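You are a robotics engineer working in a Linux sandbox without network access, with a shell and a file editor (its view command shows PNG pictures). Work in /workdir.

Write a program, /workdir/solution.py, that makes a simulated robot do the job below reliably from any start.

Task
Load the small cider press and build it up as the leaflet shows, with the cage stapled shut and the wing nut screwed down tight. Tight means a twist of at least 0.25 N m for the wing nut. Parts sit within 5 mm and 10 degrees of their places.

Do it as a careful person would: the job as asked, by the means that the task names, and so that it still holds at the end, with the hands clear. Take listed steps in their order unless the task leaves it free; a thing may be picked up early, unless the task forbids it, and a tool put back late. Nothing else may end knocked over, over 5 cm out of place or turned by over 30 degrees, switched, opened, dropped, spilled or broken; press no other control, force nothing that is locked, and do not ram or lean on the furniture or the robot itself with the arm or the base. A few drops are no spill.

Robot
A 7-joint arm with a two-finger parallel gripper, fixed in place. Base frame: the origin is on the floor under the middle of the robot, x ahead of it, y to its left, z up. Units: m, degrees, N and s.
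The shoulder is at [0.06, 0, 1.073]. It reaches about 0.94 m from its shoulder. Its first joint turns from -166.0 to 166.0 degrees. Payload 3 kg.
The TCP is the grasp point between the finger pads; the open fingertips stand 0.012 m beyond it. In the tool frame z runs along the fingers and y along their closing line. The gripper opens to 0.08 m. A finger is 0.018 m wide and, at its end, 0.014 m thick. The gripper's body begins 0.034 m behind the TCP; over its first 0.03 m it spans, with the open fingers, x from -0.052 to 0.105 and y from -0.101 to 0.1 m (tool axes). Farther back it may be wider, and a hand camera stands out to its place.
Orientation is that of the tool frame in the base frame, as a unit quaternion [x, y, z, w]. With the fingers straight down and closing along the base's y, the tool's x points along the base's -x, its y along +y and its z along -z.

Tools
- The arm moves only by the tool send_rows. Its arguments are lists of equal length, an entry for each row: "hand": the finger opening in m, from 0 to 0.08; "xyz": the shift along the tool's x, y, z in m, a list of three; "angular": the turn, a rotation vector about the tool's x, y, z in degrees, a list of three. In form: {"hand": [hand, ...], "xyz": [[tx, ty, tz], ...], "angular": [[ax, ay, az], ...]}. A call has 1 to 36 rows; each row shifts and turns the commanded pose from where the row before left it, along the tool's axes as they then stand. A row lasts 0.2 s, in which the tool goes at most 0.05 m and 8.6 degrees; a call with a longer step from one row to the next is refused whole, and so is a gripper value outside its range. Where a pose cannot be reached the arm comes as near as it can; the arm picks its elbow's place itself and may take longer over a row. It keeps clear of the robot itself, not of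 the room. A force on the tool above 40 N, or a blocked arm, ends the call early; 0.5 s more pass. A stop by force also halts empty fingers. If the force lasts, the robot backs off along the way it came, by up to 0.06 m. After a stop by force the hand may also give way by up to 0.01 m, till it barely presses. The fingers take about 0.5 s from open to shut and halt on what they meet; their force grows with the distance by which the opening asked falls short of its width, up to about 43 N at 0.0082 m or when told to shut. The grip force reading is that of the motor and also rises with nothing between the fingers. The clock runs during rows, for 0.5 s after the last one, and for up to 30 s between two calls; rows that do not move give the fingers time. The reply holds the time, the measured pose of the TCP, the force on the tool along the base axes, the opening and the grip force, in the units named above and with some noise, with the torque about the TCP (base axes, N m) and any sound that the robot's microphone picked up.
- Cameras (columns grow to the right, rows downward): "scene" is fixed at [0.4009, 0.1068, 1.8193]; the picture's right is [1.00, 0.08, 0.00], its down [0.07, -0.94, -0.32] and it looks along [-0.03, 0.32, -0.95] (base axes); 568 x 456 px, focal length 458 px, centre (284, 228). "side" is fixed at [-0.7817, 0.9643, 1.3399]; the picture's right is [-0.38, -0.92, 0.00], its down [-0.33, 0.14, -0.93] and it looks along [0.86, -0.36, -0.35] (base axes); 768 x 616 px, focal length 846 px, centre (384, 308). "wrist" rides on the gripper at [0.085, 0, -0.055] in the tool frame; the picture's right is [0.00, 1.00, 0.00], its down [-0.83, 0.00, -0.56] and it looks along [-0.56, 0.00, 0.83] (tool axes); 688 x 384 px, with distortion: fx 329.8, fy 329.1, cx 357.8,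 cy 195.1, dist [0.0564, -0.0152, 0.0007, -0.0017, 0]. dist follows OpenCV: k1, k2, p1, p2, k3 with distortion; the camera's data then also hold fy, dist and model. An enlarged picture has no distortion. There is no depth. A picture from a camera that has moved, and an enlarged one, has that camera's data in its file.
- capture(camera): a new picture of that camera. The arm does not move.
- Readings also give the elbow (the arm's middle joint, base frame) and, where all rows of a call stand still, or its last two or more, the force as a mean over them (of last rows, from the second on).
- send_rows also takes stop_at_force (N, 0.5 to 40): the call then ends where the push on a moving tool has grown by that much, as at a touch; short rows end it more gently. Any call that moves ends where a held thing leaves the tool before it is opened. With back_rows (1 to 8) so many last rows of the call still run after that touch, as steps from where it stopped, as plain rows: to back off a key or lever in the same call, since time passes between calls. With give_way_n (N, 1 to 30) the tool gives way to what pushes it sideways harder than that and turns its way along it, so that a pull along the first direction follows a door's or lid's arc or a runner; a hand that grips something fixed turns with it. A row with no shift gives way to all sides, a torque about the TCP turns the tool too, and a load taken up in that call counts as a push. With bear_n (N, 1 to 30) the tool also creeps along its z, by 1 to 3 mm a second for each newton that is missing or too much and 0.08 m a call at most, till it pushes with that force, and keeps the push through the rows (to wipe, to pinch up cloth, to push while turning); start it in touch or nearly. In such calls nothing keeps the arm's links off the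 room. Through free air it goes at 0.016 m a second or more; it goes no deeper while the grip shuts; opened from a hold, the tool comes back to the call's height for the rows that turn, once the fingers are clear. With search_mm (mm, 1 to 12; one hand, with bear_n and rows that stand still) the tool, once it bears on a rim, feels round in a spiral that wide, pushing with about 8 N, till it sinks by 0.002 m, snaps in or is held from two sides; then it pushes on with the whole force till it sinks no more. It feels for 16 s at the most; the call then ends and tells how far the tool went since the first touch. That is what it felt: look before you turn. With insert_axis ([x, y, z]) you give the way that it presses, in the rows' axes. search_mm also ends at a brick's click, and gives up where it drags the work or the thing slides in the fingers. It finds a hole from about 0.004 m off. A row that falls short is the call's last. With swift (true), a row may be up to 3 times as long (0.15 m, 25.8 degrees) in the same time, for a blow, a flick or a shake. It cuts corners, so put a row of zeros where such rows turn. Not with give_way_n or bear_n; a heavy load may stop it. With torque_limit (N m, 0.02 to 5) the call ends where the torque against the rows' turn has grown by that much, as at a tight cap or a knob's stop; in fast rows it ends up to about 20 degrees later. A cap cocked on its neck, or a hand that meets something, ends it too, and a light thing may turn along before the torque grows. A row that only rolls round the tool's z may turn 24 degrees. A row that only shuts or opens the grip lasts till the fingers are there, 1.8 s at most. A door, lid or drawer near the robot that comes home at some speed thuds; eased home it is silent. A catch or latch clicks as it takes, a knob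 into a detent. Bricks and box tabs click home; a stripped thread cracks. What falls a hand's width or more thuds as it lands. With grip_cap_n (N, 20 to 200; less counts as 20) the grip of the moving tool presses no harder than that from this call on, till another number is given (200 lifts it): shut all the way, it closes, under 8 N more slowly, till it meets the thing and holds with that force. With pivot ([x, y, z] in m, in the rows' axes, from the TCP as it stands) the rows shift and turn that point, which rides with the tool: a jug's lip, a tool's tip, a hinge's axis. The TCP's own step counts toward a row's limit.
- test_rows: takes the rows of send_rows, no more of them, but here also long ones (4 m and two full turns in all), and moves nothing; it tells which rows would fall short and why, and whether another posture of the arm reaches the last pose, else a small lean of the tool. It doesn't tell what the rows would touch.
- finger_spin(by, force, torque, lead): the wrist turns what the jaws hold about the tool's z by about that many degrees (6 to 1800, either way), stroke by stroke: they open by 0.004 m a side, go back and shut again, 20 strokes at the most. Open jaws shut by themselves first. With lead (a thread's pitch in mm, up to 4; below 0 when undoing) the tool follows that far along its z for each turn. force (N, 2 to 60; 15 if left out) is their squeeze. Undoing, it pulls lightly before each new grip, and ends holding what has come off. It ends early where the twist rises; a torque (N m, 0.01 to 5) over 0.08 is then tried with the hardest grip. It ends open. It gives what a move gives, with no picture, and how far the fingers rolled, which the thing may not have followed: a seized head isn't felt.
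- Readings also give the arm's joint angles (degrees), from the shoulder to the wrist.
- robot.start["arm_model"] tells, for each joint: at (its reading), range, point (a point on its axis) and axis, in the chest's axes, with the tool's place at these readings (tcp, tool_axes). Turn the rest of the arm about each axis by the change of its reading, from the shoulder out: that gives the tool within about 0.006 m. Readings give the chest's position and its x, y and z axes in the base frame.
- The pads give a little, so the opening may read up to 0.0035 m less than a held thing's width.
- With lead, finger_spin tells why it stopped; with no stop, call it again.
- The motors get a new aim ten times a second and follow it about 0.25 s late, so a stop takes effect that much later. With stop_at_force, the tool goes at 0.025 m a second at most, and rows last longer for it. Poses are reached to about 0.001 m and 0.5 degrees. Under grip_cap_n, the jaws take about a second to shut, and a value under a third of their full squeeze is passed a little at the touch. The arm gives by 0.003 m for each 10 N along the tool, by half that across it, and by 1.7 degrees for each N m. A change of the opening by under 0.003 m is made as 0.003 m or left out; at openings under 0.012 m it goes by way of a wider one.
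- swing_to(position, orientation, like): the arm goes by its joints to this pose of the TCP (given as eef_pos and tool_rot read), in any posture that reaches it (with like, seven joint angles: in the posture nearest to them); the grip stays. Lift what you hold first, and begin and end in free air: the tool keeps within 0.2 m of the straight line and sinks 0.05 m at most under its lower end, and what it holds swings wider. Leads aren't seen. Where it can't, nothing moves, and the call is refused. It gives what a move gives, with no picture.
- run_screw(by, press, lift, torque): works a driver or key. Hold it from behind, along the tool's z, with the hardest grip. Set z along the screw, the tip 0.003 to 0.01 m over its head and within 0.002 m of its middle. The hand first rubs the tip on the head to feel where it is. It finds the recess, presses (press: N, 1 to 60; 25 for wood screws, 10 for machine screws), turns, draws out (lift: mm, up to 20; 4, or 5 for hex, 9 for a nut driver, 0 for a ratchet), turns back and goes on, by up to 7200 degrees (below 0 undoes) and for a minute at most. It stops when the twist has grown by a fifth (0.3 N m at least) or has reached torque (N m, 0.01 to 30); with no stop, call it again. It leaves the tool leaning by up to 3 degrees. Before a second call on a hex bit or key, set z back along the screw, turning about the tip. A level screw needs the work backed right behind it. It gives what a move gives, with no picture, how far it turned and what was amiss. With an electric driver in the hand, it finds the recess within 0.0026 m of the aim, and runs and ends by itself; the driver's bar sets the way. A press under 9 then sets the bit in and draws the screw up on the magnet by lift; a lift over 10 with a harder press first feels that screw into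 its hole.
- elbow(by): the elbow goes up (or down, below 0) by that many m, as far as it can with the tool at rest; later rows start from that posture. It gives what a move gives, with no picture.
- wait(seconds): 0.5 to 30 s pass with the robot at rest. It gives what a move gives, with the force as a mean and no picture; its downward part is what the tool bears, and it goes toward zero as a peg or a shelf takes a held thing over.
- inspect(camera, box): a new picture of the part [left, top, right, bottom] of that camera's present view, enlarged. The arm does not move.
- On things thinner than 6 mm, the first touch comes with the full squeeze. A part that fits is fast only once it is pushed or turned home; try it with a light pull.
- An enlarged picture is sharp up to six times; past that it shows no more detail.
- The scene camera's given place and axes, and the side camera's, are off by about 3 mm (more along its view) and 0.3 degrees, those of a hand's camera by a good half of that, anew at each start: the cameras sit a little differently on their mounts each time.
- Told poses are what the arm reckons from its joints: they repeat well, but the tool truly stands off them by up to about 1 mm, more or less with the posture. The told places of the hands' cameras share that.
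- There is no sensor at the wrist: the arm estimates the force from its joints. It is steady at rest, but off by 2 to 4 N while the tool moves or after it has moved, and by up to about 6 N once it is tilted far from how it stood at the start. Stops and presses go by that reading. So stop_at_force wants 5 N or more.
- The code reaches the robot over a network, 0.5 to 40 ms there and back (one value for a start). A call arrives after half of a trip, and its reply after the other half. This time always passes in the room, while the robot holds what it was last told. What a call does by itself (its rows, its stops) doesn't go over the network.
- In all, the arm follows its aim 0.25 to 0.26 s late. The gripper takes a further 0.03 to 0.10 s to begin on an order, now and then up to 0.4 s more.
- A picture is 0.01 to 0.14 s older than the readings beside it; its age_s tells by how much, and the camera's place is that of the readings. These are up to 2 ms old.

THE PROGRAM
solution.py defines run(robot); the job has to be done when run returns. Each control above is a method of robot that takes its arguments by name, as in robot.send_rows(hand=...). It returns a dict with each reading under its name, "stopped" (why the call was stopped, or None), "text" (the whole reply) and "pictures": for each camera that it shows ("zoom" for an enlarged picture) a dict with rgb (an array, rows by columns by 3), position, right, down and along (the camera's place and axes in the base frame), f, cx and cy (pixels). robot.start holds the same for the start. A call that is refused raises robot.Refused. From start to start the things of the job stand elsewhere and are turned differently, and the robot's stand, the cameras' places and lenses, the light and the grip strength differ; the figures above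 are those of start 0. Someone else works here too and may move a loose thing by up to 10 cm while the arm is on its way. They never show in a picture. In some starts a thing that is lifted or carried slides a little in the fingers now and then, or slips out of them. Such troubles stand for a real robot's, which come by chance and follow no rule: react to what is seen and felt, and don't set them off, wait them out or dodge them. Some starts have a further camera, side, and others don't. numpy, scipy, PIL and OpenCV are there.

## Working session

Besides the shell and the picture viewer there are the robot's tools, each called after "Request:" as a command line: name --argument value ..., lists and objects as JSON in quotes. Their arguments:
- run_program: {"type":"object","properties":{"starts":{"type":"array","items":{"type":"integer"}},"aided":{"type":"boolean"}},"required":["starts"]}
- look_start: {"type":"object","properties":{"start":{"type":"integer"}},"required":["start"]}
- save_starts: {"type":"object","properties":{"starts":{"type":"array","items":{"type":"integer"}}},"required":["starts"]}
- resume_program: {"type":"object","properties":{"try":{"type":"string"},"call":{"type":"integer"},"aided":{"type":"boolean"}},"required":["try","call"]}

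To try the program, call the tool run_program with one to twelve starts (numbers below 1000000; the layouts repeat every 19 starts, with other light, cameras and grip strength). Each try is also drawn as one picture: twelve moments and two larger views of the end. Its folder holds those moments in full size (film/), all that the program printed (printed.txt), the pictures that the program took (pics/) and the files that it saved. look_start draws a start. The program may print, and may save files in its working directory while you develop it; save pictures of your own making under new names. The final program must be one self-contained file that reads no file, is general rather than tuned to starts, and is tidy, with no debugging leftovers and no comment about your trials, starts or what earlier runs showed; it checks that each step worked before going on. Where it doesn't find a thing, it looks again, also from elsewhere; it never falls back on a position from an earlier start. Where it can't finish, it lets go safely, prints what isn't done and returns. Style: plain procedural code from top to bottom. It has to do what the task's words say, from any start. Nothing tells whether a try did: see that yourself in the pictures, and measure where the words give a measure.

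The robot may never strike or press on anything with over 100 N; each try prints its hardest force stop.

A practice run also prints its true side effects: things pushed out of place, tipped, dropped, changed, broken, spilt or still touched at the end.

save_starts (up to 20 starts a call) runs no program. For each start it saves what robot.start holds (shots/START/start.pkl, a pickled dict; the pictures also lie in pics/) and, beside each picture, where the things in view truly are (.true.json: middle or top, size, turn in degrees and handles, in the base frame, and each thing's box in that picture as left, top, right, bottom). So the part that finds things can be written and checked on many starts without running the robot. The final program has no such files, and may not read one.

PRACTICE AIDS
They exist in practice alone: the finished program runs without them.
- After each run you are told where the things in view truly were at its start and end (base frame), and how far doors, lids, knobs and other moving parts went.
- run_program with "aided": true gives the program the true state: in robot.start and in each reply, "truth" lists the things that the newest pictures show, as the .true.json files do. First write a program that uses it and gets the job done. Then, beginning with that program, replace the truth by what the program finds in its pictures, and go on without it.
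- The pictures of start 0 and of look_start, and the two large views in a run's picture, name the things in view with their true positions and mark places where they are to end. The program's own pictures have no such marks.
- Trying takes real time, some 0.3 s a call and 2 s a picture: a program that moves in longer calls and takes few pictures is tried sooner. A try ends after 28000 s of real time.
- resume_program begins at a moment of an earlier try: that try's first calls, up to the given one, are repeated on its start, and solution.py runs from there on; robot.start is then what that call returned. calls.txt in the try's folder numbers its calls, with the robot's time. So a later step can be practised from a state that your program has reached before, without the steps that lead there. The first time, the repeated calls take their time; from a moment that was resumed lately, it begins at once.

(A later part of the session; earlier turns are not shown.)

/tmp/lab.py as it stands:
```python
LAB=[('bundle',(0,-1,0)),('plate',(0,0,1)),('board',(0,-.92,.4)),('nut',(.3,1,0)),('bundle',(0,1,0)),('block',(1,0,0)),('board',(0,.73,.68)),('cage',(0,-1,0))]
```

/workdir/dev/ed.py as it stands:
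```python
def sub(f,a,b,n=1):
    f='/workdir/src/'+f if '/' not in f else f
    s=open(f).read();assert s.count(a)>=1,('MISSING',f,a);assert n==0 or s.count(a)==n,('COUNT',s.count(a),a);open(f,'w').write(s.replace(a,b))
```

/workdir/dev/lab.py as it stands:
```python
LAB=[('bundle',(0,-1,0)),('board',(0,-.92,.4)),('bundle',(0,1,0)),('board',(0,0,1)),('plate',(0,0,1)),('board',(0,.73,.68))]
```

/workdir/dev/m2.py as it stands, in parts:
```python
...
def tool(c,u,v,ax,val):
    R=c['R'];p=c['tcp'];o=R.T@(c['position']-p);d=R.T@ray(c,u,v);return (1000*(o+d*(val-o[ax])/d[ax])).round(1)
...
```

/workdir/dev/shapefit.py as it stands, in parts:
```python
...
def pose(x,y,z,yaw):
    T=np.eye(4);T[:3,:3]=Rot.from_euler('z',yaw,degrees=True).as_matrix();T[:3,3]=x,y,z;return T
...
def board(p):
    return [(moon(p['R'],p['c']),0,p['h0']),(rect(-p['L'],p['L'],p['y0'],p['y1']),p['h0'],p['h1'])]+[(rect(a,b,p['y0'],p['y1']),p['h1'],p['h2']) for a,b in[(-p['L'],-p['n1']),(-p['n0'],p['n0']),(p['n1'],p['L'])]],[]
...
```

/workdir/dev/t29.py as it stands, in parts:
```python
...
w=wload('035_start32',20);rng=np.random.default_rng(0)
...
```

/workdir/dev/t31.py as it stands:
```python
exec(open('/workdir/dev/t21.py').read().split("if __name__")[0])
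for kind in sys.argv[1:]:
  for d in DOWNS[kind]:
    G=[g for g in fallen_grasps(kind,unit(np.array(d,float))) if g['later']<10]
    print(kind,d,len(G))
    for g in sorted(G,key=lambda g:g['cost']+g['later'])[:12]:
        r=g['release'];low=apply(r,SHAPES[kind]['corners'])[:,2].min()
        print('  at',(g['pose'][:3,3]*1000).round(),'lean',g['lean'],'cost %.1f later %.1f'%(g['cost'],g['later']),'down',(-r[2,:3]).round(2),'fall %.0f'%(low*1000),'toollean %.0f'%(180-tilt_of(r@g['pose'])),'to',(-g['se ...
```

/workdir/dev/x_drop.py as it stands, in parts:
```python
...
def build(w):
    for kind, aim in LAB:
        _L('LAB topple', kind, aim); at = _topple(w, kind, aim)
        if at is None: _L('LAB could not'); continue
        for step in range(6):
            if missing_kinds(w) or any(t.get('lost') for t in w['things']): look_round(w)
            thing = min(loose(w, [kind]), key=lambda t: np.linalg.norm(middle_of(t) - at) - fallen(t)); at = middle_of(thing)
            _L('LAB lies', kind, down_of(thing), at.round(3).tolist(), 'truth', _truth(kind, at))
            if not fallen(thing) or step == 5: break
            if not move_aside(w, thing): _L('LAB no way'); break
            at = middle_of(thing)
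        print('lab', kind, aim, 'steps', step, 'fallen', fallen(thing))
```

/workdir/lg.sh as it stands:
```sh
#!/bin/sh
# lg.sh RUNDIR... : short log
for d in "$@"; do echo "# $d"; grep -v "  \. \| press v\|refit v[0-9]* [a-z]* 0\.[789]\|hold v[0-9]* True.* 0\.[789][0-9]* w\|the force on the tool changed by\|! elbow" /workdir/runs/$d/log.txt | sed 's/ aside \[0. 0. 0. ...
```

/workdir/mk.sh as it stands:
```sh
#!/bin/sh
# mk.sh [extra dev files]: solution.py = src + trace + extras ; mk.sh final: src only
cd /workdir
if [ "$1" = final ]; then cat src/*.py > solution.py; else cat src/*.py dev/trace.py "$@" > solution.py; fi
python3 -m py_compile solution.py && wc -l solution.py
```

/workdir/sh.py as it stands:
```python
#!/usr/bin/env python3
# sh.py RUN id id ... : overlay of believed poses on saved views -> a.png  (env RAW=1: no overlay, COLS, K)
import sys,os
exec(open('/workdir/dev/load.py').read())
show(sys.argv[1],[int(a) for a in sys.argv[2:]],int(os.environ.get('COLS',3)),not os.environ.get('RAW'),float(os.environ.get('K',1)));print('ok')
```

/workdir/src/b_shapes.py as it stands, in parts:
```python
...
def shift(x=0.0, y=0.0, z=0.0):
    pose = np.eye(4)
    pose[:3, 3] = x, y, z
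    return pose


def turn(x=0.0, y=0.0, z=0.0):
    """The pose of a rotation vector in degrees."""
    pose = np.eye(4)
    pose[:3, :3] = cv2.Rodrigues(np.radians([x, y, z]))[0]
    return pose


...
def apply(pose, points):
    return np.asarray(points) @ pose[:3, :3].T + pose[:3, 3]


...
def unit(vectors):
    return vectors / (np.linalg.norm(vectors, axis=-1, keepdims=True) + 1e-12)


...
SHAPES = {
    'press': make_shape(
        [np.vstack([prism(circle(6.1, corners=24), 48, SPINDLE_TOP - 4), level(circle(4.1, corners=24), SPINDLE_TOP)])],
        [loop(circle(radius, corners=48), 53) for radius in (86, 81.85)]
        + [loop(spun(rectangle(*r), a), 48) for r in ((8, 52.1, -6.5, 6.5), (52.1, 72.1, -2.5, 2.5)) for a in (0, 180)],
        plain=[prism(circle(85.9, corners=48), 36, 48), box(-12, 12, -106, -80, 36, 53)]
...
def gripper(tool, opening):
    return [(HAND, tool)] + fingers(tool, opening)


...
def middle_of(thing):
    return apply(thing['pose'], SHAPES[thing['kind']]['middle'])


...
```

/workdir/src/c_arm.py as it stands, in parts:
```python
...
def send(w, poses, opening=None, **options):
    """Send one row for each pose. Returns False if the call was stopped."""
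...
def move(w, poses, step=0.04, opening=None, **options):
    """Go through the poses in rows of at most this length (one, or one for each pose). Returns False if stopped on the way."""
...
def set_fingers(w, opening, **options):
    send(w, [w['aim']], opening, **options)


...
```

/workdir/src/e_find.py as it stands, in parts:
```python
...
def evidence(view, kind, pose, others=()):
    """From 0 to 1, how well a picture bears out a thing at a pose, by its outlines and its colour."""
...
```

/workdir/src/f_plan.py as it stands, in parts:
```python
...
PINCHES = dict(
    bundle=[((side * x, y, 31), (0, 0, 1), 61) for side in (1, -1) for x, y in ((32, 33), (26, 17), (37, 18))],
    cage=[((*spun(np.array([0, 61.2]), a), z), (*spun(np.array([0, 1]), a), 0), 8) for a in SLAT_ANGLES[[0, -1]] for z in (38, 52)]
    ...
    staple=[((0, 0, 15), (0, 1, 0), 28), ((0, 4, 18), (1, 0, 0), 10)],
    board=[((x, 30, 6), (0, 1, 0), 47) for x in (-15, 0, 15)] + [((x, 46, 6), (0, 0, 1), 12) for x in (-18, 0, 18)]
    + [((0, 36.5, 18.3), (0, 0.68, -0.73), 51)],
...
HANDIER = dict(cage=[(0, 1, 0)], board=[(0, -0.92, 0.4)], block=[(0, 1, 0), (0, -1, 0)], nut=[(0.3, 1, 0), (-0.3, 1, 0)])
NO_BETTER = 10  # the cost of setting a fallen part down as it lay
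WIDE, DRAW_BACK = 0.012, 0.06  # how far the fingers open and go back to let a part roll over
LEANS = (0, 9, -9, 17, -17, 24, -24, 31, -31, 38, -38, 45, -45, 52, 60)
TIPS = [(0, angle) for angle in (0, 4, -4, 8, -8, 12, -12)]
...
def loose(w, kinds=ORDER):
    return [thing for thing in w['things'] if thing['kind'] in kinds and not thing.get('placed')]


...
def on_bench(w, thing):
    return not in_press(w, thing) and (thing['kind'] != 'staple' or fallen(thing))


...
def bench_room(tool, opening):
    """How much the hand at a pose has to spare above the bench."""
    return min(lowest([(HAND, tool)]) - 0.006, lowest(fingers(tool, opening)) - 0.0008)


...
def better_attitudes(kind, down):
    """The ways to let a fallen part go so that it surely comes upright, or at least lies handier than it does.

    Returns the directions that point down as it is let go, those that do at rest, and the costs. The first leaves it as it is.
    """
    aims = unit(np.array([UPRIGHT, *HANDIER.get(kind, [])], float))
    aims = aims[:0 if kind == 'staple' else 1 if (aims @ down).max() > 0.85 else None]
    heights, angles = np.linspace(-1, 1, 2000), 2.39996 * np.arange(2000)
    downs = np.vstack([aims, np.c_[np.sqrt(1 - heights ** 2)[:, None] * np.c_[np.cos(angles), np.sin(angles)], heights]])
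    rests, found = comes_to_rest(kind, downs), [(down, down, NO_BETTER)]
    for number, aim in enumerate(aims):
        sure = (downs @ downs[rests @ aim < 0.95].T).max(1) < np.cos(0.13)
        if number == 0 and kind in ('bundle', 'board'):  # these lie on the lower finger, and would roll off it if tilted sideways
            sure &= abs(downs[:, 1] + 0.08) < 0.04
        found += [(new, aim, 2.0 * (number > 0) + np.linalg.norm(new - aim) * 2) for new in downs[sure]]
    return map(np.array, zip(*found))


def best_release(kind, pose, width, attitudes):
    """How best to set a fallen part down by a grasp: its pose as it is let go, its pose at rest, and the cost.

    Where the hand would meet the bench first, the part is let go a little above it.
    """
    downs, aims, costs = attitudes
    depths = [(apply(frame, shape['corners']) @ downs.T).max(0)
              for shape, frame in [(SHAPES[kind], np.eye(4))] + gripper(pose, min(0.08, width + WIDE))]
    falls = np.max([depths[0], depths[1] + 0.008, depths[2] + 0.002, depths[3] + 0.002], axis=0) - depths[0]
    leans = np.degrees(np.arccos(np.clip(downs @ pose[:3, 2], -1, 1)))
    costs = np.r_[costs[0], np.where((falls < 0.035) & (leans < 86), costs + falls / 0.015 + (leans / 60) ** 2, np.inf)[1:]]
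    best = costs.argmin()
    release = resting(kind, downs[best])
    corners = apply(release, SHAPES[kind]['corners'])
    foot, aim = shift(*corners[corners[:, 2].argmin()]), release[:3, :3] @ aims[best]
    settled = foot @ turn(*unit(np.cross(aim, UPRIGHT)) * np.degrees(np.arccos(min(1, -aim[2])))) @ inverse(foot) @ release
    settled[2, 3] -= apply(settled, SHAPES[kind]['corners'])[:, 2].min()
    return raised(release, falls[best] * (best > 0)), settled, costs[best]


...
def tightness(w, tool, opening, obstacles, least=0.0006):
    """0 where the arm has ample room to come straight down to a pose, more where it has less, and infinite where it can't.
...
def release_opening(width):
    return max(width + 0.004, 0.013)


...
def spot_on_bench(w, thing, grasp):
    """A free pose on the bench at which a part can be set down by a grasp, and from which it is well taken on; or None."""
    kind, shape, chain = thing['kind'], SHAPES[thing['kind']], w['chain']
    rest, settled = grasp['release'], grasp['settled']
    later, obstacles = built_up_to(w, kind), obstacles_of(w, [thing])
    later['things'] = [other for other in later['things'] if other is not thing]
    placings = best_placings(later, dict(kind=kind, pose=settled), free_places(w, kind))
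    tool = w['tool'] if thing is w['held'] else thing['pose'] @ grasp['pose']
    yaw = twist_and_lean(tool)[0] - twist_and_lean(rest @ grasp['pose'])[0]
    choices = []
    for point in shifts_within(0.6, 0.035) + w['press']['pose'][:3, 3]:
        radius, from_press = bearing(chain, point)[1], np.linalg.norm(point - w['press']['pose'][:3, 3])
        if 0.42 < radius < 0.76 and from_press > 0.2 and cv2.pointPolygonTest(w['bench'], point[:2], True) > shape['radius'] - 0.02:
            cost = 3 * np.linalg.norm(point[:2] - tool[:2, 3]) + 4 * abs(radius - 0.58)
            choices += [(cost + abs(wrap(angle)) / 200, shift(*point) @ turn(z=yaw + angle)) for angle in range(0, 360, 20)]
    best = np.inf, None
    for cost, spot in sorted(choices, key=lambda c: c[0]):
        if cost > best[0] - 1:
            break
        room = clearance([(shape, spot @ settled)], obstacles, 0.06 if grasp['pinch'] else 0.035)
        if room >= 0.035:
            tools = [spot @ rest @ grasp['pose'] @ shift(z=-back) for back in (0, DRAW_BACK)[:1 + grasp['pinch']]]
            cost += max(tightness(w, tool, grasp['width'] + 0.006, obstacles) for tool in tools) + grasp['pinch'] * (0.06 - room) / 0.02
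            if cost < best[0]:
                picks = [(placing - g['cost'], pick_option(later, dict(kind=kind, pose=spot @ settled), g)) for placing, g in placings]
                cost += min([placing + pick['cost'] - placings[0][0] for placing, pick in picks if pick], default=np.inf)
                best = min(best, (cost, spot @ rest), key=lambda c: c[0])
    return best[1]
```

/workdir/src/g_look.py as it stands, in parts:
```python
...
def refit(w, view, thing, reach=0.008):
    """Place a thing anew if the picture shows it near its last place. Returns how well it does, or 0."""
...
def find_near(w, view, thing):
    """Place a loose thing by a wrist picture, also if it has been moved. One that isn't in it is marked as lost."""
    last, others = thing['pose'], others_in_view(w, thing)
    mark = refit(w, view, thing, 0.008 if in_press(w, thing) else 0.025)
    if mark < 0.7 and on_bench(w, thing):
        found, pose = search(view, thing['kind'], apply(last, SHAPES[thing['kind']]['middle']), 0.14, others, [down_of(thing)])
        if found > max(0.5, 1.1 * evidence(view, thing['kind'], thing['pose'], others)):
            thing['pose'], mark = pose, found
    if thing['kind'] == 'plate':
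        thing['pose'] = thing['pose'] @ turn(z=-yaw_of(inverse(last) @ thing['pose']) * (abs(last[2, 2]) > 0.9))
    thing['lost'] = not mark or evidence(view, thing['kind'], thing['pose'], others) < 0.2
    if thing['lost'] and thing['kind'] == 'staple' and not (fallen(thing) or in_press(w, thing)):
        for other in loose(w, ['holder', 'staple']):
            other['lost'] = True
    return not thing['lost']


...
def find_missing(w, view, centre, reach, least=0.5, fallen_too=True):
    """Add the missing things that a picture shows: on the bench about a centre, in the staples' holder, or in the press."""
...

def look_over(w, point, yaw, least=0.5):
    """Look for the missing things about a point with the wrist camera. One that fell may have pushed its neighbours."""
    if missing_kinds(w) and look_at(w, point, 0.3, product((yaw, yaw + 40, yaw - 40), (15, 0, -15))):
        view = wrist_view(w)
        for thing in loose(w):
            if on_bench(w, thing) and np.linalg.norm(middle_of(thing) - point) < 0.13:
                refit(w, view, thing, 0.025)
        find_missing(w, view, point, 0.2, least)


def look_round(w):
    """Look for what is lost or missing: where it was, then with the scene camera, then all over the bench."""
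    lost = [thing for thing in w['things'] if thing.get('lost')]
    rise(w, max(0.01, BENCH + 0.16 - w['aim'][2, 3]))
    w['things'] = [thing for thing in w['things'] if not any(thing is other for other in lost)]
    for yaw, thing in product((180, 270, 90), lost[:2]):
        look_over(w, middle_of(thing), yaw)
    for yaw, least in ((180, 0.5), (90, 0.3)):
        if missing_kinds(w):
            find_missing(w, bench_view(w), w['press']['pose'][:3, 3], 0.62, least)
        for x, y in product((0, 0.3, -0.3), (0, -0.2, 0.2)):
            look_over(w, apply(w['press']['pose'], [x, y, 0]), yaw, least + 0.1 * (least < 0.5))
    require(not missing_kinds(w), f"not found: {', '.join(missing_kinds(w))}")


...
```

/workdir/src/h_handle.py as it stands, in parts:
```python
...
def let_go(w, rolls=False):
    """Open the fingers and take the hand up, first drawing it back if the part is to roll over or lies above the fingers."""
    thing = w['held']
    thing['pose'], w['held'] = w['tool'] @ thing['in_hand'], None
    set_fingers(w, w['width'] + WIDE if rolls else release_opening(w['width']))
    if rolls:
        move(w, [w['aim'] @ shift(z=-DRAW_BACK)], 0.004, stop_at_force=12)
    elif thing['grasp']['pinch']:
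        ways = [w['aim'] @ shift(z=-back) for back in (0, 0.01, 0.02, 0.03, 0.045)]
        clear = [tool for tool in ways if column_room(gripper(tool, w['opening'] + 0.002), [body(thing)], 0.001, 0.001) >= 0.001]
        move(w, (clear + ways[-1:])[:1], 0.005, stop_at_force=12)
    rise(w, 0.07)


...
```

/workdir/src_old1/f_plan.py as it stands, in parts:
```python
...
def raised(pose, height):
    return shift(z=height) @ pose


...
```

```bash
cd /workdir && W=170 ./lg.sh 039_start32 | grep -v "nut gap\|found v[0-9]* \[\|look round" | grep -v "down -\?[01]\.\| True \["
```

```text
# 039_start32
20 survey ['pr', 'le', 'pl', 'bu', 'bu', 'ho', 'bo', 'bo', 'ca', 'ca', 'bl', 'bl', 'nu', 'st', 'st'] mount [ 1.2 -0.8 -1.3] [-0.  0. -0.]
20 LAB topple bundle (0, -1, 0)
20 == pick bundle [0.237, 0.383, 0.771] at [ 0. 31. 52.] lean 0 cost 1.0
41 LAB lies bundle [ 0. -1.  0.] [0.528, 0.265, 0.763] truth ([0.528, 0.265, 0.763], [0.74, 0.786], 121.0)
41 == pick bundle [0.528, 0.265, 0.763] at [32. 33. 31.] lean 31 cost 2.8
46 refit v10 bundle 0.68 [-0.  -0.   0.2] [-0.   0.1 -0. ]
51 == bench [0.61 0.31]
58   ! send_rows {} ['stopped in row 1: the force on the tool passed its limit at 40 N (the readings are from after the stop)']
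64 refit v13 block 0.67 [-13.7   0.3  -0. ] [0.  0.  1.9]
64 LAB lies bundle [0. 1. 0.] [0.565, 0.261, 0.763] truth ([0.566, 0.261, 0.763], [0.74, 0.786], -47.0)
64 == pick bundle [0.565, 0.261, 0.763] at [-37.  18.  31.] lean 38 cost 3.0
69 refit v15 bundle 0 [0. 0. 0.] [ 0. -0. -0.]
71 LAB lies bundle [-0.  1.  0.] [0.646, 0.281, 0.763] truth ([0.645, 0.283, 0.763], [0.74, 0.786], -51.0)
71 == pick bundle [0.646, 0.281, 0.763] at [26. 17. 31.] lean 60 cost 2.8
81 == bench [0.56 0.29]
95 refit v20 block 0 [-0. -0.  0.] [-0. -0. -0.]
95 LAB lies bundle [ 0. -1. -0.] [0.614, 0.244, 0.763] truth ([0.601, 0.231, 0.763], [0.74, 0.786], -132.0)
95 == pick bundle [0.614, 0.244, 0.763] at [32. 33. 31.] lean 31 cost 2.8
98 refit v21 bundle 0.55 [ 7.   0.  -1.8] [0.  3.7 0. ]
99 LAB lies bundle [ 0. -1. -0.] [0.619, 0.251, 0.763] truth ([0.601, 0.231, 0.763], [0.74, 0.786], -132.0)
99 == pick bundle [0.619, 0.251, 0.763] at [32. 33. 31.] lean 31 cost 2.8
102 refit v22 bundle 0.59 [-1.9 -0.  -0. ] [ 0.  -1.1  0. ]
104 refit v23 bundle 0.48 [-2.  -0.   0.1] [ 0.   0.3 -0. ]
114 refit v24 block 0 [-0. -0.  0.] [-0. -0. -0.]
114 refit v24 bundle 0 [0. 0. 0.] [-0.  0. -0.]
114 refit v24 bundle 0 [-0. -0.  0.] [ 0.  0. -0.]
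116 refit v25 block 0 [-0. -0.  0.] [-0. -0. -0.]
116 LAB lies bundle [ 0. -0. -1.] [0.596, 0.228, 0.771] truth ([0.597, 0.23, 0.763], [0.74, 0.786], -128.0)
116 lab bundle (0, -1, 0) steps 5 fallen False
116 LAB topple board (0, -0.92, 0.4)
116 == pick board [0.394, 0.282, 0.758] at [-32.  25.  32.] lean 60 cost 2.9
138 LAB lies board [ 0.   -0.92  0.4 ] [0.415, 0.281, 0.76] truth ([0.415, 0.282, 0.759], [0.73, 0.788], -48.0)
138 == pick board [0.415, 0.281, 0.76] at [-0. 50.  6.] lean 60 cost 3.0
149 == bench [0.49 0.21]
162 LAB lies board [ 0.   -0.92  0.4 ] [0.507, 0.214, 0.76] truth ([0.507, 0.215, 0.759], [0.73, 0.788], 81.0)
162 == pick board [0.507, 0.214, 0.76] at [-18.  50.   6.] lean 60 cost 3.0
172 == bench [0.46 0.19]
186 refit v39 bundle 0.48 [ 4.2 -4.2 -0. ] [ 0.  -0.  -5.9]
186 LAB lies board [ 0. -0.  1.] [0.548, 0.293, 0.758] truth ([0.558, 0.303, 0.759], [0.717, 0.801], -46.0)
186 == pick board [0.548, 0.293, 0.758] at [15. 30.  6.] lean 0 cost 3.5
190 refit v40 board 0 [-0.  0. -0.] [-0.  0. -0.]
195 refit v41 block 0 [-0. -0.  0.] [-0. -0. -0.]
195 refit v41 bundle 0 [0. 0. 0.] [ 0.  0. -0.]
195 LAB lies board [0.   0.73 0.68] [0.555, 0.301, 0.753] truth ([0.558, 0.303, 0.759], [0.717, 0.801], -46.0)
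195 == pick board [0.555, 0.301, 0.753] at [-0. 33. 15.] lean -9 cost 8.2
201 refit v42 board 0 [-0.  0.  0.] [ 0. -0.  0.]
206 refit v43 block 0 [-0. -0.  0.] [-0. -0. -0.]
206 refit v43 bundle 0 [0. 0. 0.] [ 0.  0. -0.]
206 LAB lies board [0.   0.73 0.68] [0.554, 0.302, 0.753] truth ([0.558, 0.303, 0.759], [0.717, 0.801], -46.0)
206 == pick board [0.554, 0.302, 0.753] at [-0. 33. 15.] lean -9 cost 8.3
209 refit v44 board 0 [0. 0. 0.] [0. 0. 0.]
214 refit v45 block 0 [-0. -0.  0.] [-0. -0. -0.]
214 refit v45 bundle 0 [0. 0. 0.] [ 0.  0. -0.]
214 LAB lies board [0.   0.73 0.68] [0.555, 0.301, 0.753] truth ([0.558, 0.303, 0.759], [0.717, 0.801], -46.0)
214 lab board (0, -0.92, 0.4) steps 5 fallen True
214 LAB topple bundle (0, 1, 0)
214 == pick bundle [0.187, 0.451, 0.771] at [ 0. 31. 52.] lean 17 cost 0.2
237 LAB lies bundle [-0.  1.  0.] [0.411, 0.261, 0.763] truth ([0.411, 0.261, 0.763], [0.74, 0.786], 57.0)
237 == pick bundle [0.411, 0.261, 0.763] at [26. 17. 31.] lean 60 cost 2.8
248 == bench [0.39 0.27]
262 LAB lies bundle [ 0.  1. -0.] [0.424, 0.194, 0.763] truth ([0.423, 0.194, 0.763], [0.74, 0.786], 34.0)
262 == pick bundle [0.424, 0.194, 0.763] at [26. 17. 31.] lean 45 cost 2.9
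272 == bench [0.5  0.11]
285 refit v59 block 0 [-0. -0.  0.] [-0. -0. -0.]
285 refit v59 bundle 0 [0. 0. 0.] [ 0.  0. -0.]
285 LAB lies bundle [-0.  1.  0.] [0.566, 0.13, 0.763] truth ([0.566, 0.131, 0.763], [0.74, 0.786], -51.0)
285 == pick bundle [0.566, 0.13, 0.763] at [-26.  17.  31.] lean 45 cost 2.9
295 == bench [0.12 0.52]
309 LAB lies bundle [0. 1. 0.] [0.194, 0.473, 0.763] truth ([0.194, 0.473, 0.763], [0.74, 0.786], 49.0)
309 == pick bundle [0.194, 0.473, 0.763] at [-37.  18.  31.] lean 60 cost 2.8
316 LAB lies bundle [0. 1. 0.] [0.173, 0.448, 0.763] truth ([0.194, 0.473, 0.763], [0.74, 0.786], 49.0)
316 == pick bundle [0.173, 0.448, 0.763] at [-37.  18.  31.] lean 60 cost 2.8
320 LAB lies bundle [0. 1. 0.] [0.194, 0.473, 0.763] truth ([0.194, 0.473, 0.763], [0.74, 0.786], 49.0)
320 lab bundle (0, 1, 0) steps 5 fallen True
320 LAB topple board (0, 0, 1)
320 == pick board [0.265, 0.563, 0.758] at [19. 25. 32.] lean -38 cost 1.2
344 LAB lies board [0.   0.73 0.68] [0.555, 0.301, 0.753] truth ([0.554, 0.308, 0.755], [0.721, 0.79], -43.0)
344 LAB no way
344 lab board (0, 0, 1) steps 0 fallen True
344 LAB topple plate (0, 0, 1)
344 == pick plate [0.627, 0.032, 0.751] at [ 0.  0. 22.] lean -31 cost 0.6
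371 LAB lies plate [0. 0. 1.] [0.601, 0.003, 0.751] truth ([0.601, 0.003, 0.75], [0.74, 0.761], 114.0)
371 == pick plate [0.601, 0.003, 0.751] at [0. 0. 4.] lean -31 cost 5.9
384 LAB lies plate [0. 0. 1.] [0.601, 0.002, 0.751] truth ([0.601, 0.003, 0.75], [0.74, 0.761], 114.0)
384 == pick plate [0.601, 0.002, 0.751] at [0. 0. 4.] lean -31 cost 5.8
396 LAB lies plate [0. 0. 1.] [0.6, 0.002, 0.751] truth ([0.601, 0.003, 0.75], [0.74, 0.761], 114.0)
396 == pick plate [0.6, 0.002, 0.751] at [0. 0. 4.] lean -31 cost 5.8
406 == bench [0.62 0.03]
412 plate down -3.2
420 LAB lies plate [ 0.  0. -1.] [0.607, 0.018, 0.751] truth ([0.607, 0.018, 0.75], [0.74, 0.761], 6.0)
420 lab plate (0, 0, 1) steps 3 fallen False
420 LAB topple board (0, 0.73, 0.68)
420 LAB could not
420 The press is built up and the wing nut is tight.
422 end 776.4
```

```bash
cd /workdir
grep "^\[5[1-9] \|^\[37[1-9] \|^\[38[0-1] \|^\[40[0-6] " runs/039_start32/log.txt | cut -c1-150; ls runs/039_start32/v*.pkl | wc -l; grep "^\[37[0-9] .*refit\|^\[18[0-9] .*found\|^\[9[0-9] .*found" runs/039_start32/log.txt | cut -c1-100
```

```text
[51 110s] hold v11 True [0.9 0.8 1.1] [ 0.1 -1.2  0.3] 0.79 w 0.062
[51 110s] == bench [0.61 0.31]
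[52 118s]   . 20 rows err [ 0.  -0.2 -1.1] 0.5 z 99.5 F [-1.2  2.1 -1.6] M [ 0.    0.   -0.37] w 0.062 q [  58   30  -22  126 -134   37  111]
[54 121s]   . elbow [  58   30  -22  126 -134   37  111] [  43   28   -7  127 -135   43  105] [0.2 0.3 0.2] [-0.1  0.2 -0. ]
[55 122s] hold v12 True [-0.2  0.1 -0.3] [-0.1 -0.2 -0.2] 0.75 w 0.062
[56 125s]   . 5 rows err [-0.2  0.3  0.4] 0.2 z 84.9 F [-1.2  3.  -0.7] M [ 0.04  0.17 -0.55] w 0.062 q [  42   30   -7  126 -136   44  106]
[57 127s]   . 4 rows err [-0.   0.8  1.5] 0.6 z 77.0 F [-2.6  2.1  4.6] M [-0.11 -0.02 -0.34] w 0.062 q [  43   31   -6  126 -136   45  107]
[57 127s] PRINT bundle down -1.5
[58 129s]   ! send_rows {} ['stopped in row 1: the force on the tool passed its limit at 40 N (the readings are from after the stop)']
[58 129s]   . 1 rows err [0.2 0.7 1.2] 0.6 z 76.7 F [-5.06  1.66  5.56] M [-0.02  0.13 -0.58] w 0.074 q [  43   31   -6  126 -136   45  107]
[59 133s]   . 15 rows err [-0.4  0.2  0.8] 0.1 z 102.7 F [-1.   2.4  1.1] M [ 0.03  0.13 -0.5 ] w 0.074 q [  45   23   -5  136 -132   48  106]
[371 820s] found v75 [('plate', [0.601, 0.003, 0.751], -45, None)]
[371 820s] LAB lies plate [0. 0. 1.] [0.601, 0.003, 0.751] truth ([0.601, 0.003, 0.75], [0.74, 0.761], 114.0)
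[371 823s] == pick plate [0.601, 0.003, 0.751] at [0. 0. 4.] lean -31 skew (0, 0) cost 5.9 aside [0. 0. 0.] t 683.8
[372 828s]   . 22 rows err [-0.  -0.4 -0.3] 0.1 z 86.7 F [ 0.8  1.4 -1.3] M [-0.16 -0.16  0.14] w 0.04 q [ -15   37   15  103   -2   72 -165]
[374 830s]   . elbow [ -15   37   15  103   -2   72 -165] [  -5   36    3  103    5   72 -170] [-0.1  0.2  0.3] [ 0. -0. -0.]
[375 830s]   . 1 rows err [-0.3 -0.3 -0.2] 0.1 z 86.8 F [ 1.51  1.14 -1.39] M [-0.09 -0.11  0.04] w 0.0704 q [  -5   36    3  103    5   72 -170]
[376 831s] refit v76 plate 0.88 [ 1.  -0.3  0. ] [-0.   0.   1.2]
[377 833s]   . 10 rows err [-0.1 -0.2  0.2] 0.1 z 45.2 F [0.7 1.1 0.1] M [-0.18 -0.06  0.22] w 0.0704 q [  -4   41    2  102    6   68 -170]
[378 834s] refit v77 plate 0.91 [ 0.6 -0.3  0. ] [-0.  -0.   4.2]
[379 836s]   . 5 rows err [-0.1  0.6  0.6] 0.1 z 70.6 F [ 0.3  0.4 -0.5] M [-0.03 -0.14 -0.01] w 0.0704 q [  -4   38    2  102    6   70 -170]
[380 836s]   . 1 rows err [ 0.2  0.2 -0.1] 0.1 z 86.9 F [0.4 2.7 0.1] M [-0.2  -0.39  0.01] w 0.0704 q [  -4   36    3  102    6   72 -170]
[380 836s] == look round ['plate'] t 700.0
[381 838s]   . 5 rows err [0.3 0.3 0.8] 0.1 z 112.8 F [ 0.7  1.2 -1.3] M [-0.25 -0.23 -0.01] w 0.0704 q [  -5   33    3  102    6   75 -169]
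[400 878s]   . 10 rows err [-0.2  0.2  1. ] 0.2 z 46.0 F [1.1 2.1 2. ] M [-0.32 -0.13  0.04] w 0.0704 q [ -16   32   10  122   42   40 -134]
[401 879s] refit v83 plate 0.83 [ 0.1 -0.5  0. ] [-0.  -0.  -3.1]
[402 881s]   . 6 rows err [ 0.3 -0.5  1.2] 0.2 z 18.2 F [1.7 1.1 0.4] M [-0.29  0.19  0.11] w 0.0704 q [ -16   36   10  120   43   38 -136]
[403 881s]   . 2 rows err [0.2 0.4 0.1] 0.2 z 17.1 F [2.6 1.8 0.6] M [-0.49  0.03  0.16] w 0.0704 q [ -16   36   10  120   43   37 -136]
[404 883s]   . 1 rows err [-0.   0.3 -0.1] 0.2 z 16.9 F [2.31 1.76 1.14] M [-0.47 -0.03  0.11] w 0.0552 q [ -16   36   11  120   43   37 -136]
[405 886s]   . 7 rows err [-0.3  0.5  0.2] 0.2 z 50.2 F [ 1.1  1.6 -1.2] M [-0.26 -0.13  0.02] w 0.0552 q [ -16   31   10  122   42   40 -134]
[406 887s] hold v84 True [0.  0.6 0.1] [-0.2 -0.4  0. ] 0.92 w 0.0552
[406 887s] == bench [0.62 0.03]
86
[95 214s] found v20 [('bundle', [0.614, 0.244, 0.763], 45, None)]
[186 435s] found v39 [('board', [0.548, 0.293, 0.758], -36, None)]
[376 831s] refit v76 plate 0.88 [ 1.  -0.3  0. ] [-0.   0.   1.2]
[378 834s] refit v77 plate 0.91 [ 0.6 -0.3  0. ] [-0.  -0.   4.2]
```

```bash
cd /workdir && COLS=3 python3 sh.py 039_start32 76 77 20 21 40 42 && python3 -c "
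import cv2;a=cv2.imread('a.png');cv2.imwrite('a.png',cv2.resize(a,None,fx=.75,fy=.75,interpolation=cv2.INTER_AREA))"
```

```text
ok
```

View /workdir/a.png

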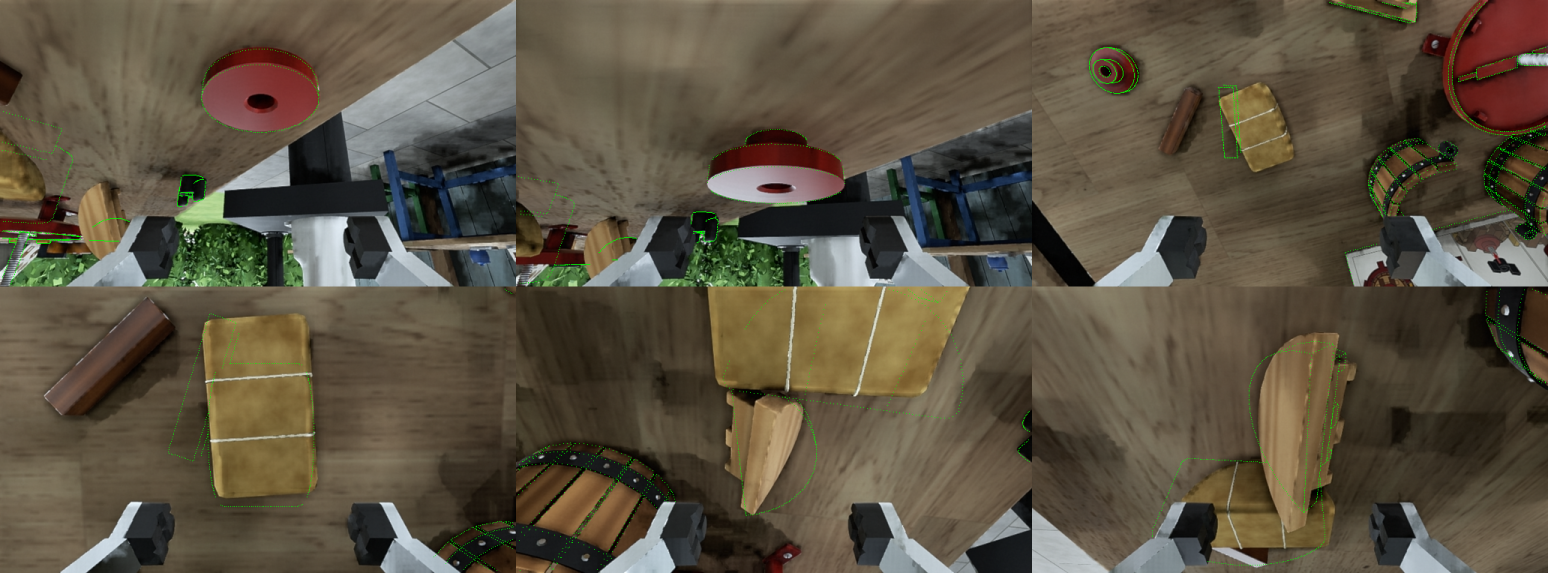

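```bash
cd /workdir && export OMP_NUM_THREADS=1 OPENBLAS_NUM_THREADS=1
cat > /tmp/e1.py <<'E'
import sys; sys.path.insert(0,'/workdir/dev')
from ed import sub
sub('f_plan.py',"""        if number == 0 and kind in ('bundle', 'board'):  # these lie on the lower finger, and would roll off it if tilted sideways
            sure &= abs(downs[:, 1] + 0.08) < 0.04
        found += [(new, aim, 2.0 * (number > 0) + np.linalg.norm(new - aim) * 2) for new in downs[sure]]
""","""        tilts = unit(np.array(ON_EDGE[kind])) if number == 0 and kind in ON_EDGE else downs[sure]
        found += [(new, aim, 2.0 * (number > 0) + np.linalg.norm(new - aim) * 2) for new in tilts]
""")
sub('f_plan.py',"""NO_BETTER = 10""","""# Some parts would roll back off the lower finger if they were let go nearly upright. They are stood on a long edge, lying like this.
ON_EDGE = dict(bundle=[(0, -0.79, -0.62), (0, 0.79, -0.62)], board=[(0, -0.79, -0.62)])
NO_BETTER = 10""")
sub('f_plan.py',"WIDE, DRAW_BACK = 0.012, 0.06  # how far the fingers open and go back to let a part roll over\n","")
sub('f_plan.py',"bundle=[((side * x, y, 31), (0, 0, 1), 61) for side in (1, -1) for x, y in ((32, 33), (26, 17), (37, 18))],","bundle=[((0, y, 31), (0, 0, 1), 61) for y in (13, 48)],")
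sub('f_plan.py',"[((x, 46, 6), (0, 0, 1), 12) for x in (-18, 0, 18)]","[((0, 49, 6), (0, 0, 1), 12)]")
sub('f_plan.py',"gripper(pose, min(0.08, width + WIDE))]","gripper(pose, roll_opening(kind, width))]")
sub('f_plan.py',"depths[2] + 0.002, depths[3] + 0.002]","depths[2] + 0.004, depths[3] + 0.004]")
sub('f_plan.py',"""def best_release(kind""","""def roll_opening(kind, width):
    return width + dict(bundle=0.006, board=0.024).get(kind, 0.012)


def way_off(kind, pose, tool, width):
    \"\"\"How the opened hand leaves a part that is to roll over: it draws back.

    A bundle on its edge is tipped on by the upper fingertip, about which the hand swings upright to take the other finger out of the way.
    \"\"\"
    if kind != 'bundle' or pose[2, 2] < 0.3:
        return [tool @ shift(z=-0.06)]
    corners = apply(pose, SHAPES[kind]['corners'])
    foot, tip = corners[corners[:, 2].argmin()], apply(tool, [0, np.sign(tool[2, 1]) * width / 2, 0.012])
    axis = unit(np.cross(pose[:3, 2], [0, 0, 1]))
    return [shift(*foot) @ turn(*angle * axis) @ shift(*tip - foot) @ turn(*-2 * angle * axis) @ shift(*-tip) @ tool for angle in range(6, 43, 6)]


def best_release(kind""")
sub('f_plan.py',"""            tools = [spot @ rest @ grasp['pose'] @ shift(z=-back) for back in (0, DRAW_BACK)[:1 + grasp['pinch']]]
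            cost += max(tightness(w, tool, grasp['width'] + 0.006, obstacles) for tool in tools) + grasp['pinch'] * (0.06 - room) / 0.02
""","""            tools = [spot @ rest @ grasp['pose']]
            if grasp['pinch']:
                tools += way_off(kind, spot @ rest, tools[0], grasp['width'])[-1:]
                cost += (0.06 - room) / 0.02
            cost += max(tightness(w, tool, grasp['width'] + 0.006, obstacles) for tool in tools)
""")
sub('h_handle.py',"""    set_fingers(w, w['width'] + WIDE if rolls else release_opening(w['width']))
    if rolls:
        move(w, [w['aim'] @ shift(z=-DRAW_BACK)], 0.004, stop_at_force=12)
""","""    opening = roll_opening(thing['kind'], w['width']) if rolls else release_opening(w['width'])
    if bench_room(w['aim'], opening) < 0.001:
        send(w, [raised(w['aim'], 0.002 - bench_room(w['aim'], opening))])
    way = way_off(thing['kind'], thing['pose'], w['tool'], w['width'])
    set_fingers(w, opening)
    if rolls:
        move(w, way, 0.004, stop_at_force=12)
""")
sub('h_handle.py',"""    if bench_room(w['aim'], opening) < 0.001:""","""    if rolls and bench_room(w['aim'], opening) < 0.001:""")
sub('g_look.py',"thing['lost'] = not mark or evidence(view, thing['kind'], thing['pose'], others) < 0.2","thing['lost'] = not mark or (mark < 0.8 and evidence(view, thing['kind'], thing['pose'], others) < 0.2)")
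sub('g_look.py',"""        for thing in loose(w):
            if on_bench(w, thing) and np.linalg.norm(middle_of(thing) - point) < 0.13:
                refit(w, view, thing, 0.025)
        find_missing(w, view, point, 0.2, least)
""","""        near = [thing for thing in loose(w) if on_bench(w, thing) and np.linalg.norm(middle_of(thing) - point) < 0.1]
        forget(w, [thing for thing in near if not refit(w, view, thing, 0.025)])
        find_missing(w, view, point, 0.2, least)
""")
sub('g_look.py',"""    w['things'] = [thing for thing in w['things'] if not any(thing is other for other in lost)]
""","""    forget(w, lost)
""")
sub('g_look.py',"""def look_over(w""","""def forget(w, things):
    w['things'] = [thing for thing in w['things'] if not any(thing is other for other in things)]


def look_over(w""")
E
python3 /tmp/e1.py; sed -i 's/g\[.width.\] + WIDE/g["width"] + .012/g' dev/x_drop.py; grep -n "WIDE\|DRAW_BACK" src/*.py dev/x_drop.py; python3 dev/t31.py board bundle| cut -c1-130 | awk '/^b/{n=0} n++<4'; python3 dev/t29.py board bundle plate nut cage block
```

```text
board (0, 0, 1) 76
  at [-15.  30.   6.] lean -9 cost 0.1 later 3.5 down [ 0.22 -0.58  0.79] fall 0 toollean 36 to [-0.  -0.9  0.4]
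  at [-15.  30.   6.] lean 9 cost 0.1 later 3.5 down [ 0.22 -0.58  0.79] fall 0 toollean 36 to [-0.  -0.9  0.4]
  at [15. 30.  6.] lean 0 cost 0.0 later 3.6 down [-0.24 -0.54  0.8 ] fall 0 toollean 36 to [ 0.  -0.9  0.4]
board (0, 0.73, 0.68) 6
  at [-0. 33. 15.] lean -9 cost 0.4 later 7.2 down [ 0.84 -0.38  0.39] fall 19 toollean 83 to [ 0.  -0.9  0.4]
  at [-0. 33. 15.] lean -9 cost 0.4 later 7.2 down [-0.79 -0.35  0.5 ] fall 23 toollean 78 to [-0.  -0.9  0.4]
  at [-0. 33. 15.] lean 9 cost 0.4 later 7.4 down [-0.69 -0.32  0.64] fall 31 toollean 72 to [-0.  -0.9  0.4]
board (0, -0.92, 0.4) 30
  at [ 0. 49.  6.] lean 0 cost 0.0 later 2.2 down [ 0.   -0.79 -0.62] fall 1 toollean 38 to [ 0. -0. -1.]
  at [ 0. 49.  6.] lean 0 cost 0.0 later 2.2 down [ 0.   -0.79 -0.62] fall 1 toollean 38 to [ 0. -0. -1.]
  at [ 0. 49.  6.] lean 9 cost 0.1 later 2.4 down [ 0.   -0.79 -0.62] fall 4 toollean 39 to [ 0. -0. -1.]
bundle (0, -1, 0) 40
  at [ 0. 48. 31.] lean 0 cost 0.0 later 2.2 down [ 0.   -0.79 -0.62] fall 0 toollean 38 to [ 0. -0. -1.]
  at [ 0. 48. 31.] lean 0 cost 0.0 later 2.2 down [ 0.   -0.79 -0.62] fall 0 toollean 38 to [ 0. -0. -1.]
  at [ 0. 48. 31.] lean -9 cost 0.1 later 2.2 down [ 0.   -0.79 -0.62] fall 0 toollean 39 to [ 0. -0. -1.]
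bundle (0, 1, 0) 30
  at [ 0. 13. 31.] lean 0 cost 0.0 later 2.2 down [ 0.    0.79 -0.62] fall 0 toollean 38 to [ 0.  0. -1.]
  at [ 0. 13. 31.] lean 0 cost 0.0 later 2.2 down [ 0.    0.79 -0.62] fall 0 toollean 38 to [ 0.  0. -1.]
  at [ 0. 13. 31.] lean 9 cost 0.1 later 2.2 down [ 0.    0.79 -0.62] fall 0 toollean 39 to [ 0.  0. -1.]
board (0, 0, 1) (np.float64(3.6), np.float64(3.5)) [0.53 0.3  0.77] 0.6 0.3
board (0, 0.73, 0.68) (np.float64(8.3), np.float64(7.4)) [0.57 0.28 0.82] 0.2 0.5
board (0, -0.92, 0.4) (np.float64(2.7), np.float64(2.4)) [0.56 0.24 0.74] 0.1 2.1
bundle (0, -1, 0) (np.float64(2.3), np.float64(2.2)) [0.55 0.28 0.73] 0.5 2.0
bundle (0, 1, 0) (np.float64(2.5), np.float64(2.2)) [0.52 0.31 0.78] 0.5 1.7
plate (0, 0, 1) (np.float64(5.8), np.float64(5.6)) [0.62 0.04 0.79] 1.0 1.7
plate (1, 0, 0) (np.float64(1.4), np.float64(1.1)) [0.63 0.04 0.75] 0.4 1.7
nut (0.3, 1, 0) (np.float64(1.4), np.float64(0.7)) [0.49 0.14 0.74] 0.4 2.8
nut (0, 1, 0) (np.float64(1.4), np.float64(1.0)) [0.49 0.14 0.74] 0.4 0.5
nut (-0.3, 1, 0) (np.float64(1.4), np.float64(0.7)) [0.56 0.28 0.74] 0.6 0.4
nut (0, 0.67, 0.74) (np.float64(3.4), np.float64(2.7)) [0.55 0.27 0.76] 0.3 0.5
cage (0, 1, 0) (np.float64(2.3), np.float64(2.2)) [0.55 0.37 0.76] 2.0 2.3
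cage (0, -1, 0) (np.float64(2.4), np.float64(2.1)) [0.6  0.31 0.74] 0.6 1.1
block (1, 0, 0) (np.float64(4.3), np.float64(2.1)) [0.62 0.17 0.77] 0.5 2.8
block (0, 1, 0) (np.float64(1.6), np.float64(0.6)) [0.63 0.21 0.74] 0.7 2.7
```

```bash
cd /workdir && echo "LAB=[('bundle',(0,-1,0)),('board',(0,-.92,.4)),('bundle',(0,1,0)),('board',(0,0,1))]" > dev/lab.py && sed -i 's/for step in range(6)/for step in range(4)/; s/step == 5/step == 3/' dev/x_drop.py && ./mk.sh dev/lab.py dev/x_drop.py
```

```text
2116 solution.py
```

Request:
run_program --starts '[32]' --aided true

```text
start 32: the program ran to its end; ended at 498 s after 331 calls; force stops 0; side effects: none; picture: runs/040_start32/film.png
truly, at the start (base frame, m): pulp bundle middle [0.187, 0.453, 0.771], turned -153.0 degrees; cage half middle [0.475, 0.581, 0.786], turned 167.0 degrees; cage staple middle [0.209, 0.668, 0.767], turned -28.0 degrees; half-moon board middle [0.265, 0.564, 0.758], turned 82.0 degrees; press block middle [0.039, 0.604, 0.75], turned -94.0 degrees; pulp bundle middle [0.237, 0.384, 0.771], turned 43.0 degrees; cage half middle [0.591, 0.437, 0.786], turned -156.0 degrees; cage staple middle [0.235, 0.718, 0.767], turned -28.0 degrees; half-moon board middle [0.394, 0.282, 0.758], turned 105.0 degrees; press block middle [0.613, 0.206, 0.75], turned -65.0 degrees; pressure plate middle [0.625, 0.034, 0.75], turned 119.0 degrees; wing nut middle [0.444, 0.131, 0.755], turned 124.0 degrees
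truly, at the end (base frame, m): pulp bundle middle [0.178, 0.407, 0.771], turned -1.0 degrees; cage half middle [0.475, 0.581, 0.786], turned 167.0 degrees; cage staple middle [0.209, 0.668, 0.767], turned -28.0 degrees; half-moon board middle [0.154, 0.52, 0.758], turned 104.0 degrees; press block middle [0.039, 0.604, 0.75], turned -94.0 degrees; pulp bundle middle [0.606, 0.27, 0.763], turned 50.0 degrees; cage half middle [0.591, 0.437, 0.786], turned -156.0 degrees; cage staple middle [0.235, 0.718, 0.767], turned -28.0 degrees; half-moon board middle [0.429, 0.323, 0.758], turned -43.0 degrees; press block middle [0.613, 0.206, 0.75], turned -65.0 degrees; pressure plate middle [0.625, 0.034, 0.75], turned 119.0 degrees; wing nut middle [0.444, 0.131, 0.755], turned 124.0 degrees; staple block middle [0.222, 0.693, 0.753], turned -28.0 degrees
lab bundle (0, -1, 0) steps 3 fallen True
lab board (0, -0.92, 0.4) steps 0 fallen False
lab bundle (0, 1, 0) steps 3 fallen True
lab board (0, 0, 1) steps 2 fallen False
The press is built up and the wing nut is tight.
```

```bash
cd /workdir && W=170 ./lg.sh 040_start32 | grep -v "nut gap\|found v[0-9]* \[\|look round" | grep -v "down -\?[01]\.\| True \["
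```

```text
# 040_start32
20 survey ['pr', 'le', 'pl', 'bu', 'bu', 'ho', 'bo', 'bo', 'ca', 'ca', 'bl', 'bl', 'nu', 'st', 'st'] mount [ 0.9 -0.6 -1.3] [ 0. -0. -0.]
20 LAB topple bundle (0, -1, 0)
20 == pick bundle [0.237, 0.383, 0.771] at [ 0. 31. 52.] lean 0 cost 1.0
42 LAB lies bundle [ 0. -1. -0.] [0.524, 0.261, 0.763] truth ([0.525, 0.263, 0.763], [0.74, 0.786], 121.0)
42 == pick bundle [0.524, 0.261, 0.763] at [ 0. 48. 31.] lean -9 cost 2.2
55 == bench [0.53 0.28]
66 LAB lies bundle [ 0. -1. -0.] [0.519, 0.273, 0.763] truth ([0.519, 0.274, 0.763], [0.74, 0.786], 126.0)
66 == pick bundle [0.519, 0.273, 0.763] at [ 0. 48. 31.] lean -9 cost 2.2
76 == bench [0.55 0.28]
107 LAB lies bundle [ 0. -1. -0.] [0.561, 0.278, 0.763] truth ([0.561, 0.278, 0.763], [0.74, 0.786], 66.0)
107 == pick bundle [0.561, 0.278, 0.763] at [ 0. 48. 31.] lean 0 cost 2.2
118 == bench [0.55 0.28]
136 refit v23 block 0.68 [-3.8  0.7 -0. ] [ 0.  -0.  -2.2]
136 LAB lies bundle [-0. -1.  0.] [0.57, 0.276, 0.763] truth ([0.569, 0.277, 0.763], [0.74, 0.786], 71.0)
136 lab bundle (0, -1, 0) steps 3 fallen True
136 LAB topple board (0, -0.92, 0.4)
136 == pick board [0.394, 0.281, 0.758] at [-19.  25.  32.] lean 60 cost 1.2
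157 LAB lies board [ 0. -0. -1.] [0.429, 0.322, 0.758] truth ([0.429, 0.323, 0.758], [0.74, 0.777], -43.0)
157 lab board (0, -0.92, 0.4) steps 0 fallen False
157 LAB topple bundle (0, 1, 0)
157 == pick bundle [0.187, 0.451, 0.771] at [ 0. 31. 52.] lean 17 cost 0.2
179 LAB lies bundle [-0. -1.  0.] [0.57, 0.276, 0.763] truth ([0.569, 0.277, 0.763], [0.74, 0.786], 71.0)
179 == pick bundle [0.57, 0.276, 0.763] at [ 0. 48. 31.] lean 0 cost 2.2
190 == bench [0.56 0.31]
204 LAB lies bundle [ 0. -1. -0.] [0.546, 0.318, 0.763] truth ([0.546, 0.318, 0.763], [0.74, 0.786], 71.0)
204 == pick bundle [0.546, 0.318, 0.763] at [ 0. 48. 31.] lean 0 cost 2.2
214 == bench [0.59 0.28]
231 LAB lies bundle [ 0. -1. -0.] [0.606, 0.27, 0.763] truth ([0.605, 0.27, 0.763], [0.74, 0.786], 51.0)
231 == pick bundle [0.606, 0.27, 0.763] at [ 0. 48. 31.] lean 0 cost 2.2
241 == bench [0.59 0.28]
258 LAB lies bundle [-0. -1.  0.] [0.606, 0.269, 0.763] truth ([0.606, 0.27, 0.763], [0.74, 0.786], 50.0)
258 lab bundle (0, 1, 0) steps 3 fallen True
258 LAB topple board (0, 0, 1)
258 == pick board [0.265, 0.563, 0.758] at [32. 25. 32.] lean -38 cost 1.8
280 LAB lies board [0. 0. 1.] [0.093, 0.496, 0.758] truth ([0.093, 0.497, 0.758], [0.74, 0.777], 175.0)
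280 == pick board [0.093, 0.496, 0.758] at [15. 30.  6.] lean 17 cost 3.6
290 == bench [0.14 0.53]
303 LAB lies board [ 0.   -0.92  0.4 ] [0.176, 0.525, 0.76] truth ([0.175, 0.527, 0.759], [0.73, 0.788], 82.0)
303 == pick board [0.176, 0.525, 0.76] at [-0. 49.  6.] lean 0 cost 2.4
314 == bench [0.18 0.52]
329 LAB lies board [ 0.  0. -1.] [0.154, 0.519, 0.758] truth ([0.154, 0.52, 0.758], [0.74, 0.777], 104.0)
329 lab board (0, 0, 1) steps 2 fallen False
329 The press is built up and the wing nut is tight.
331 end 498.3
```

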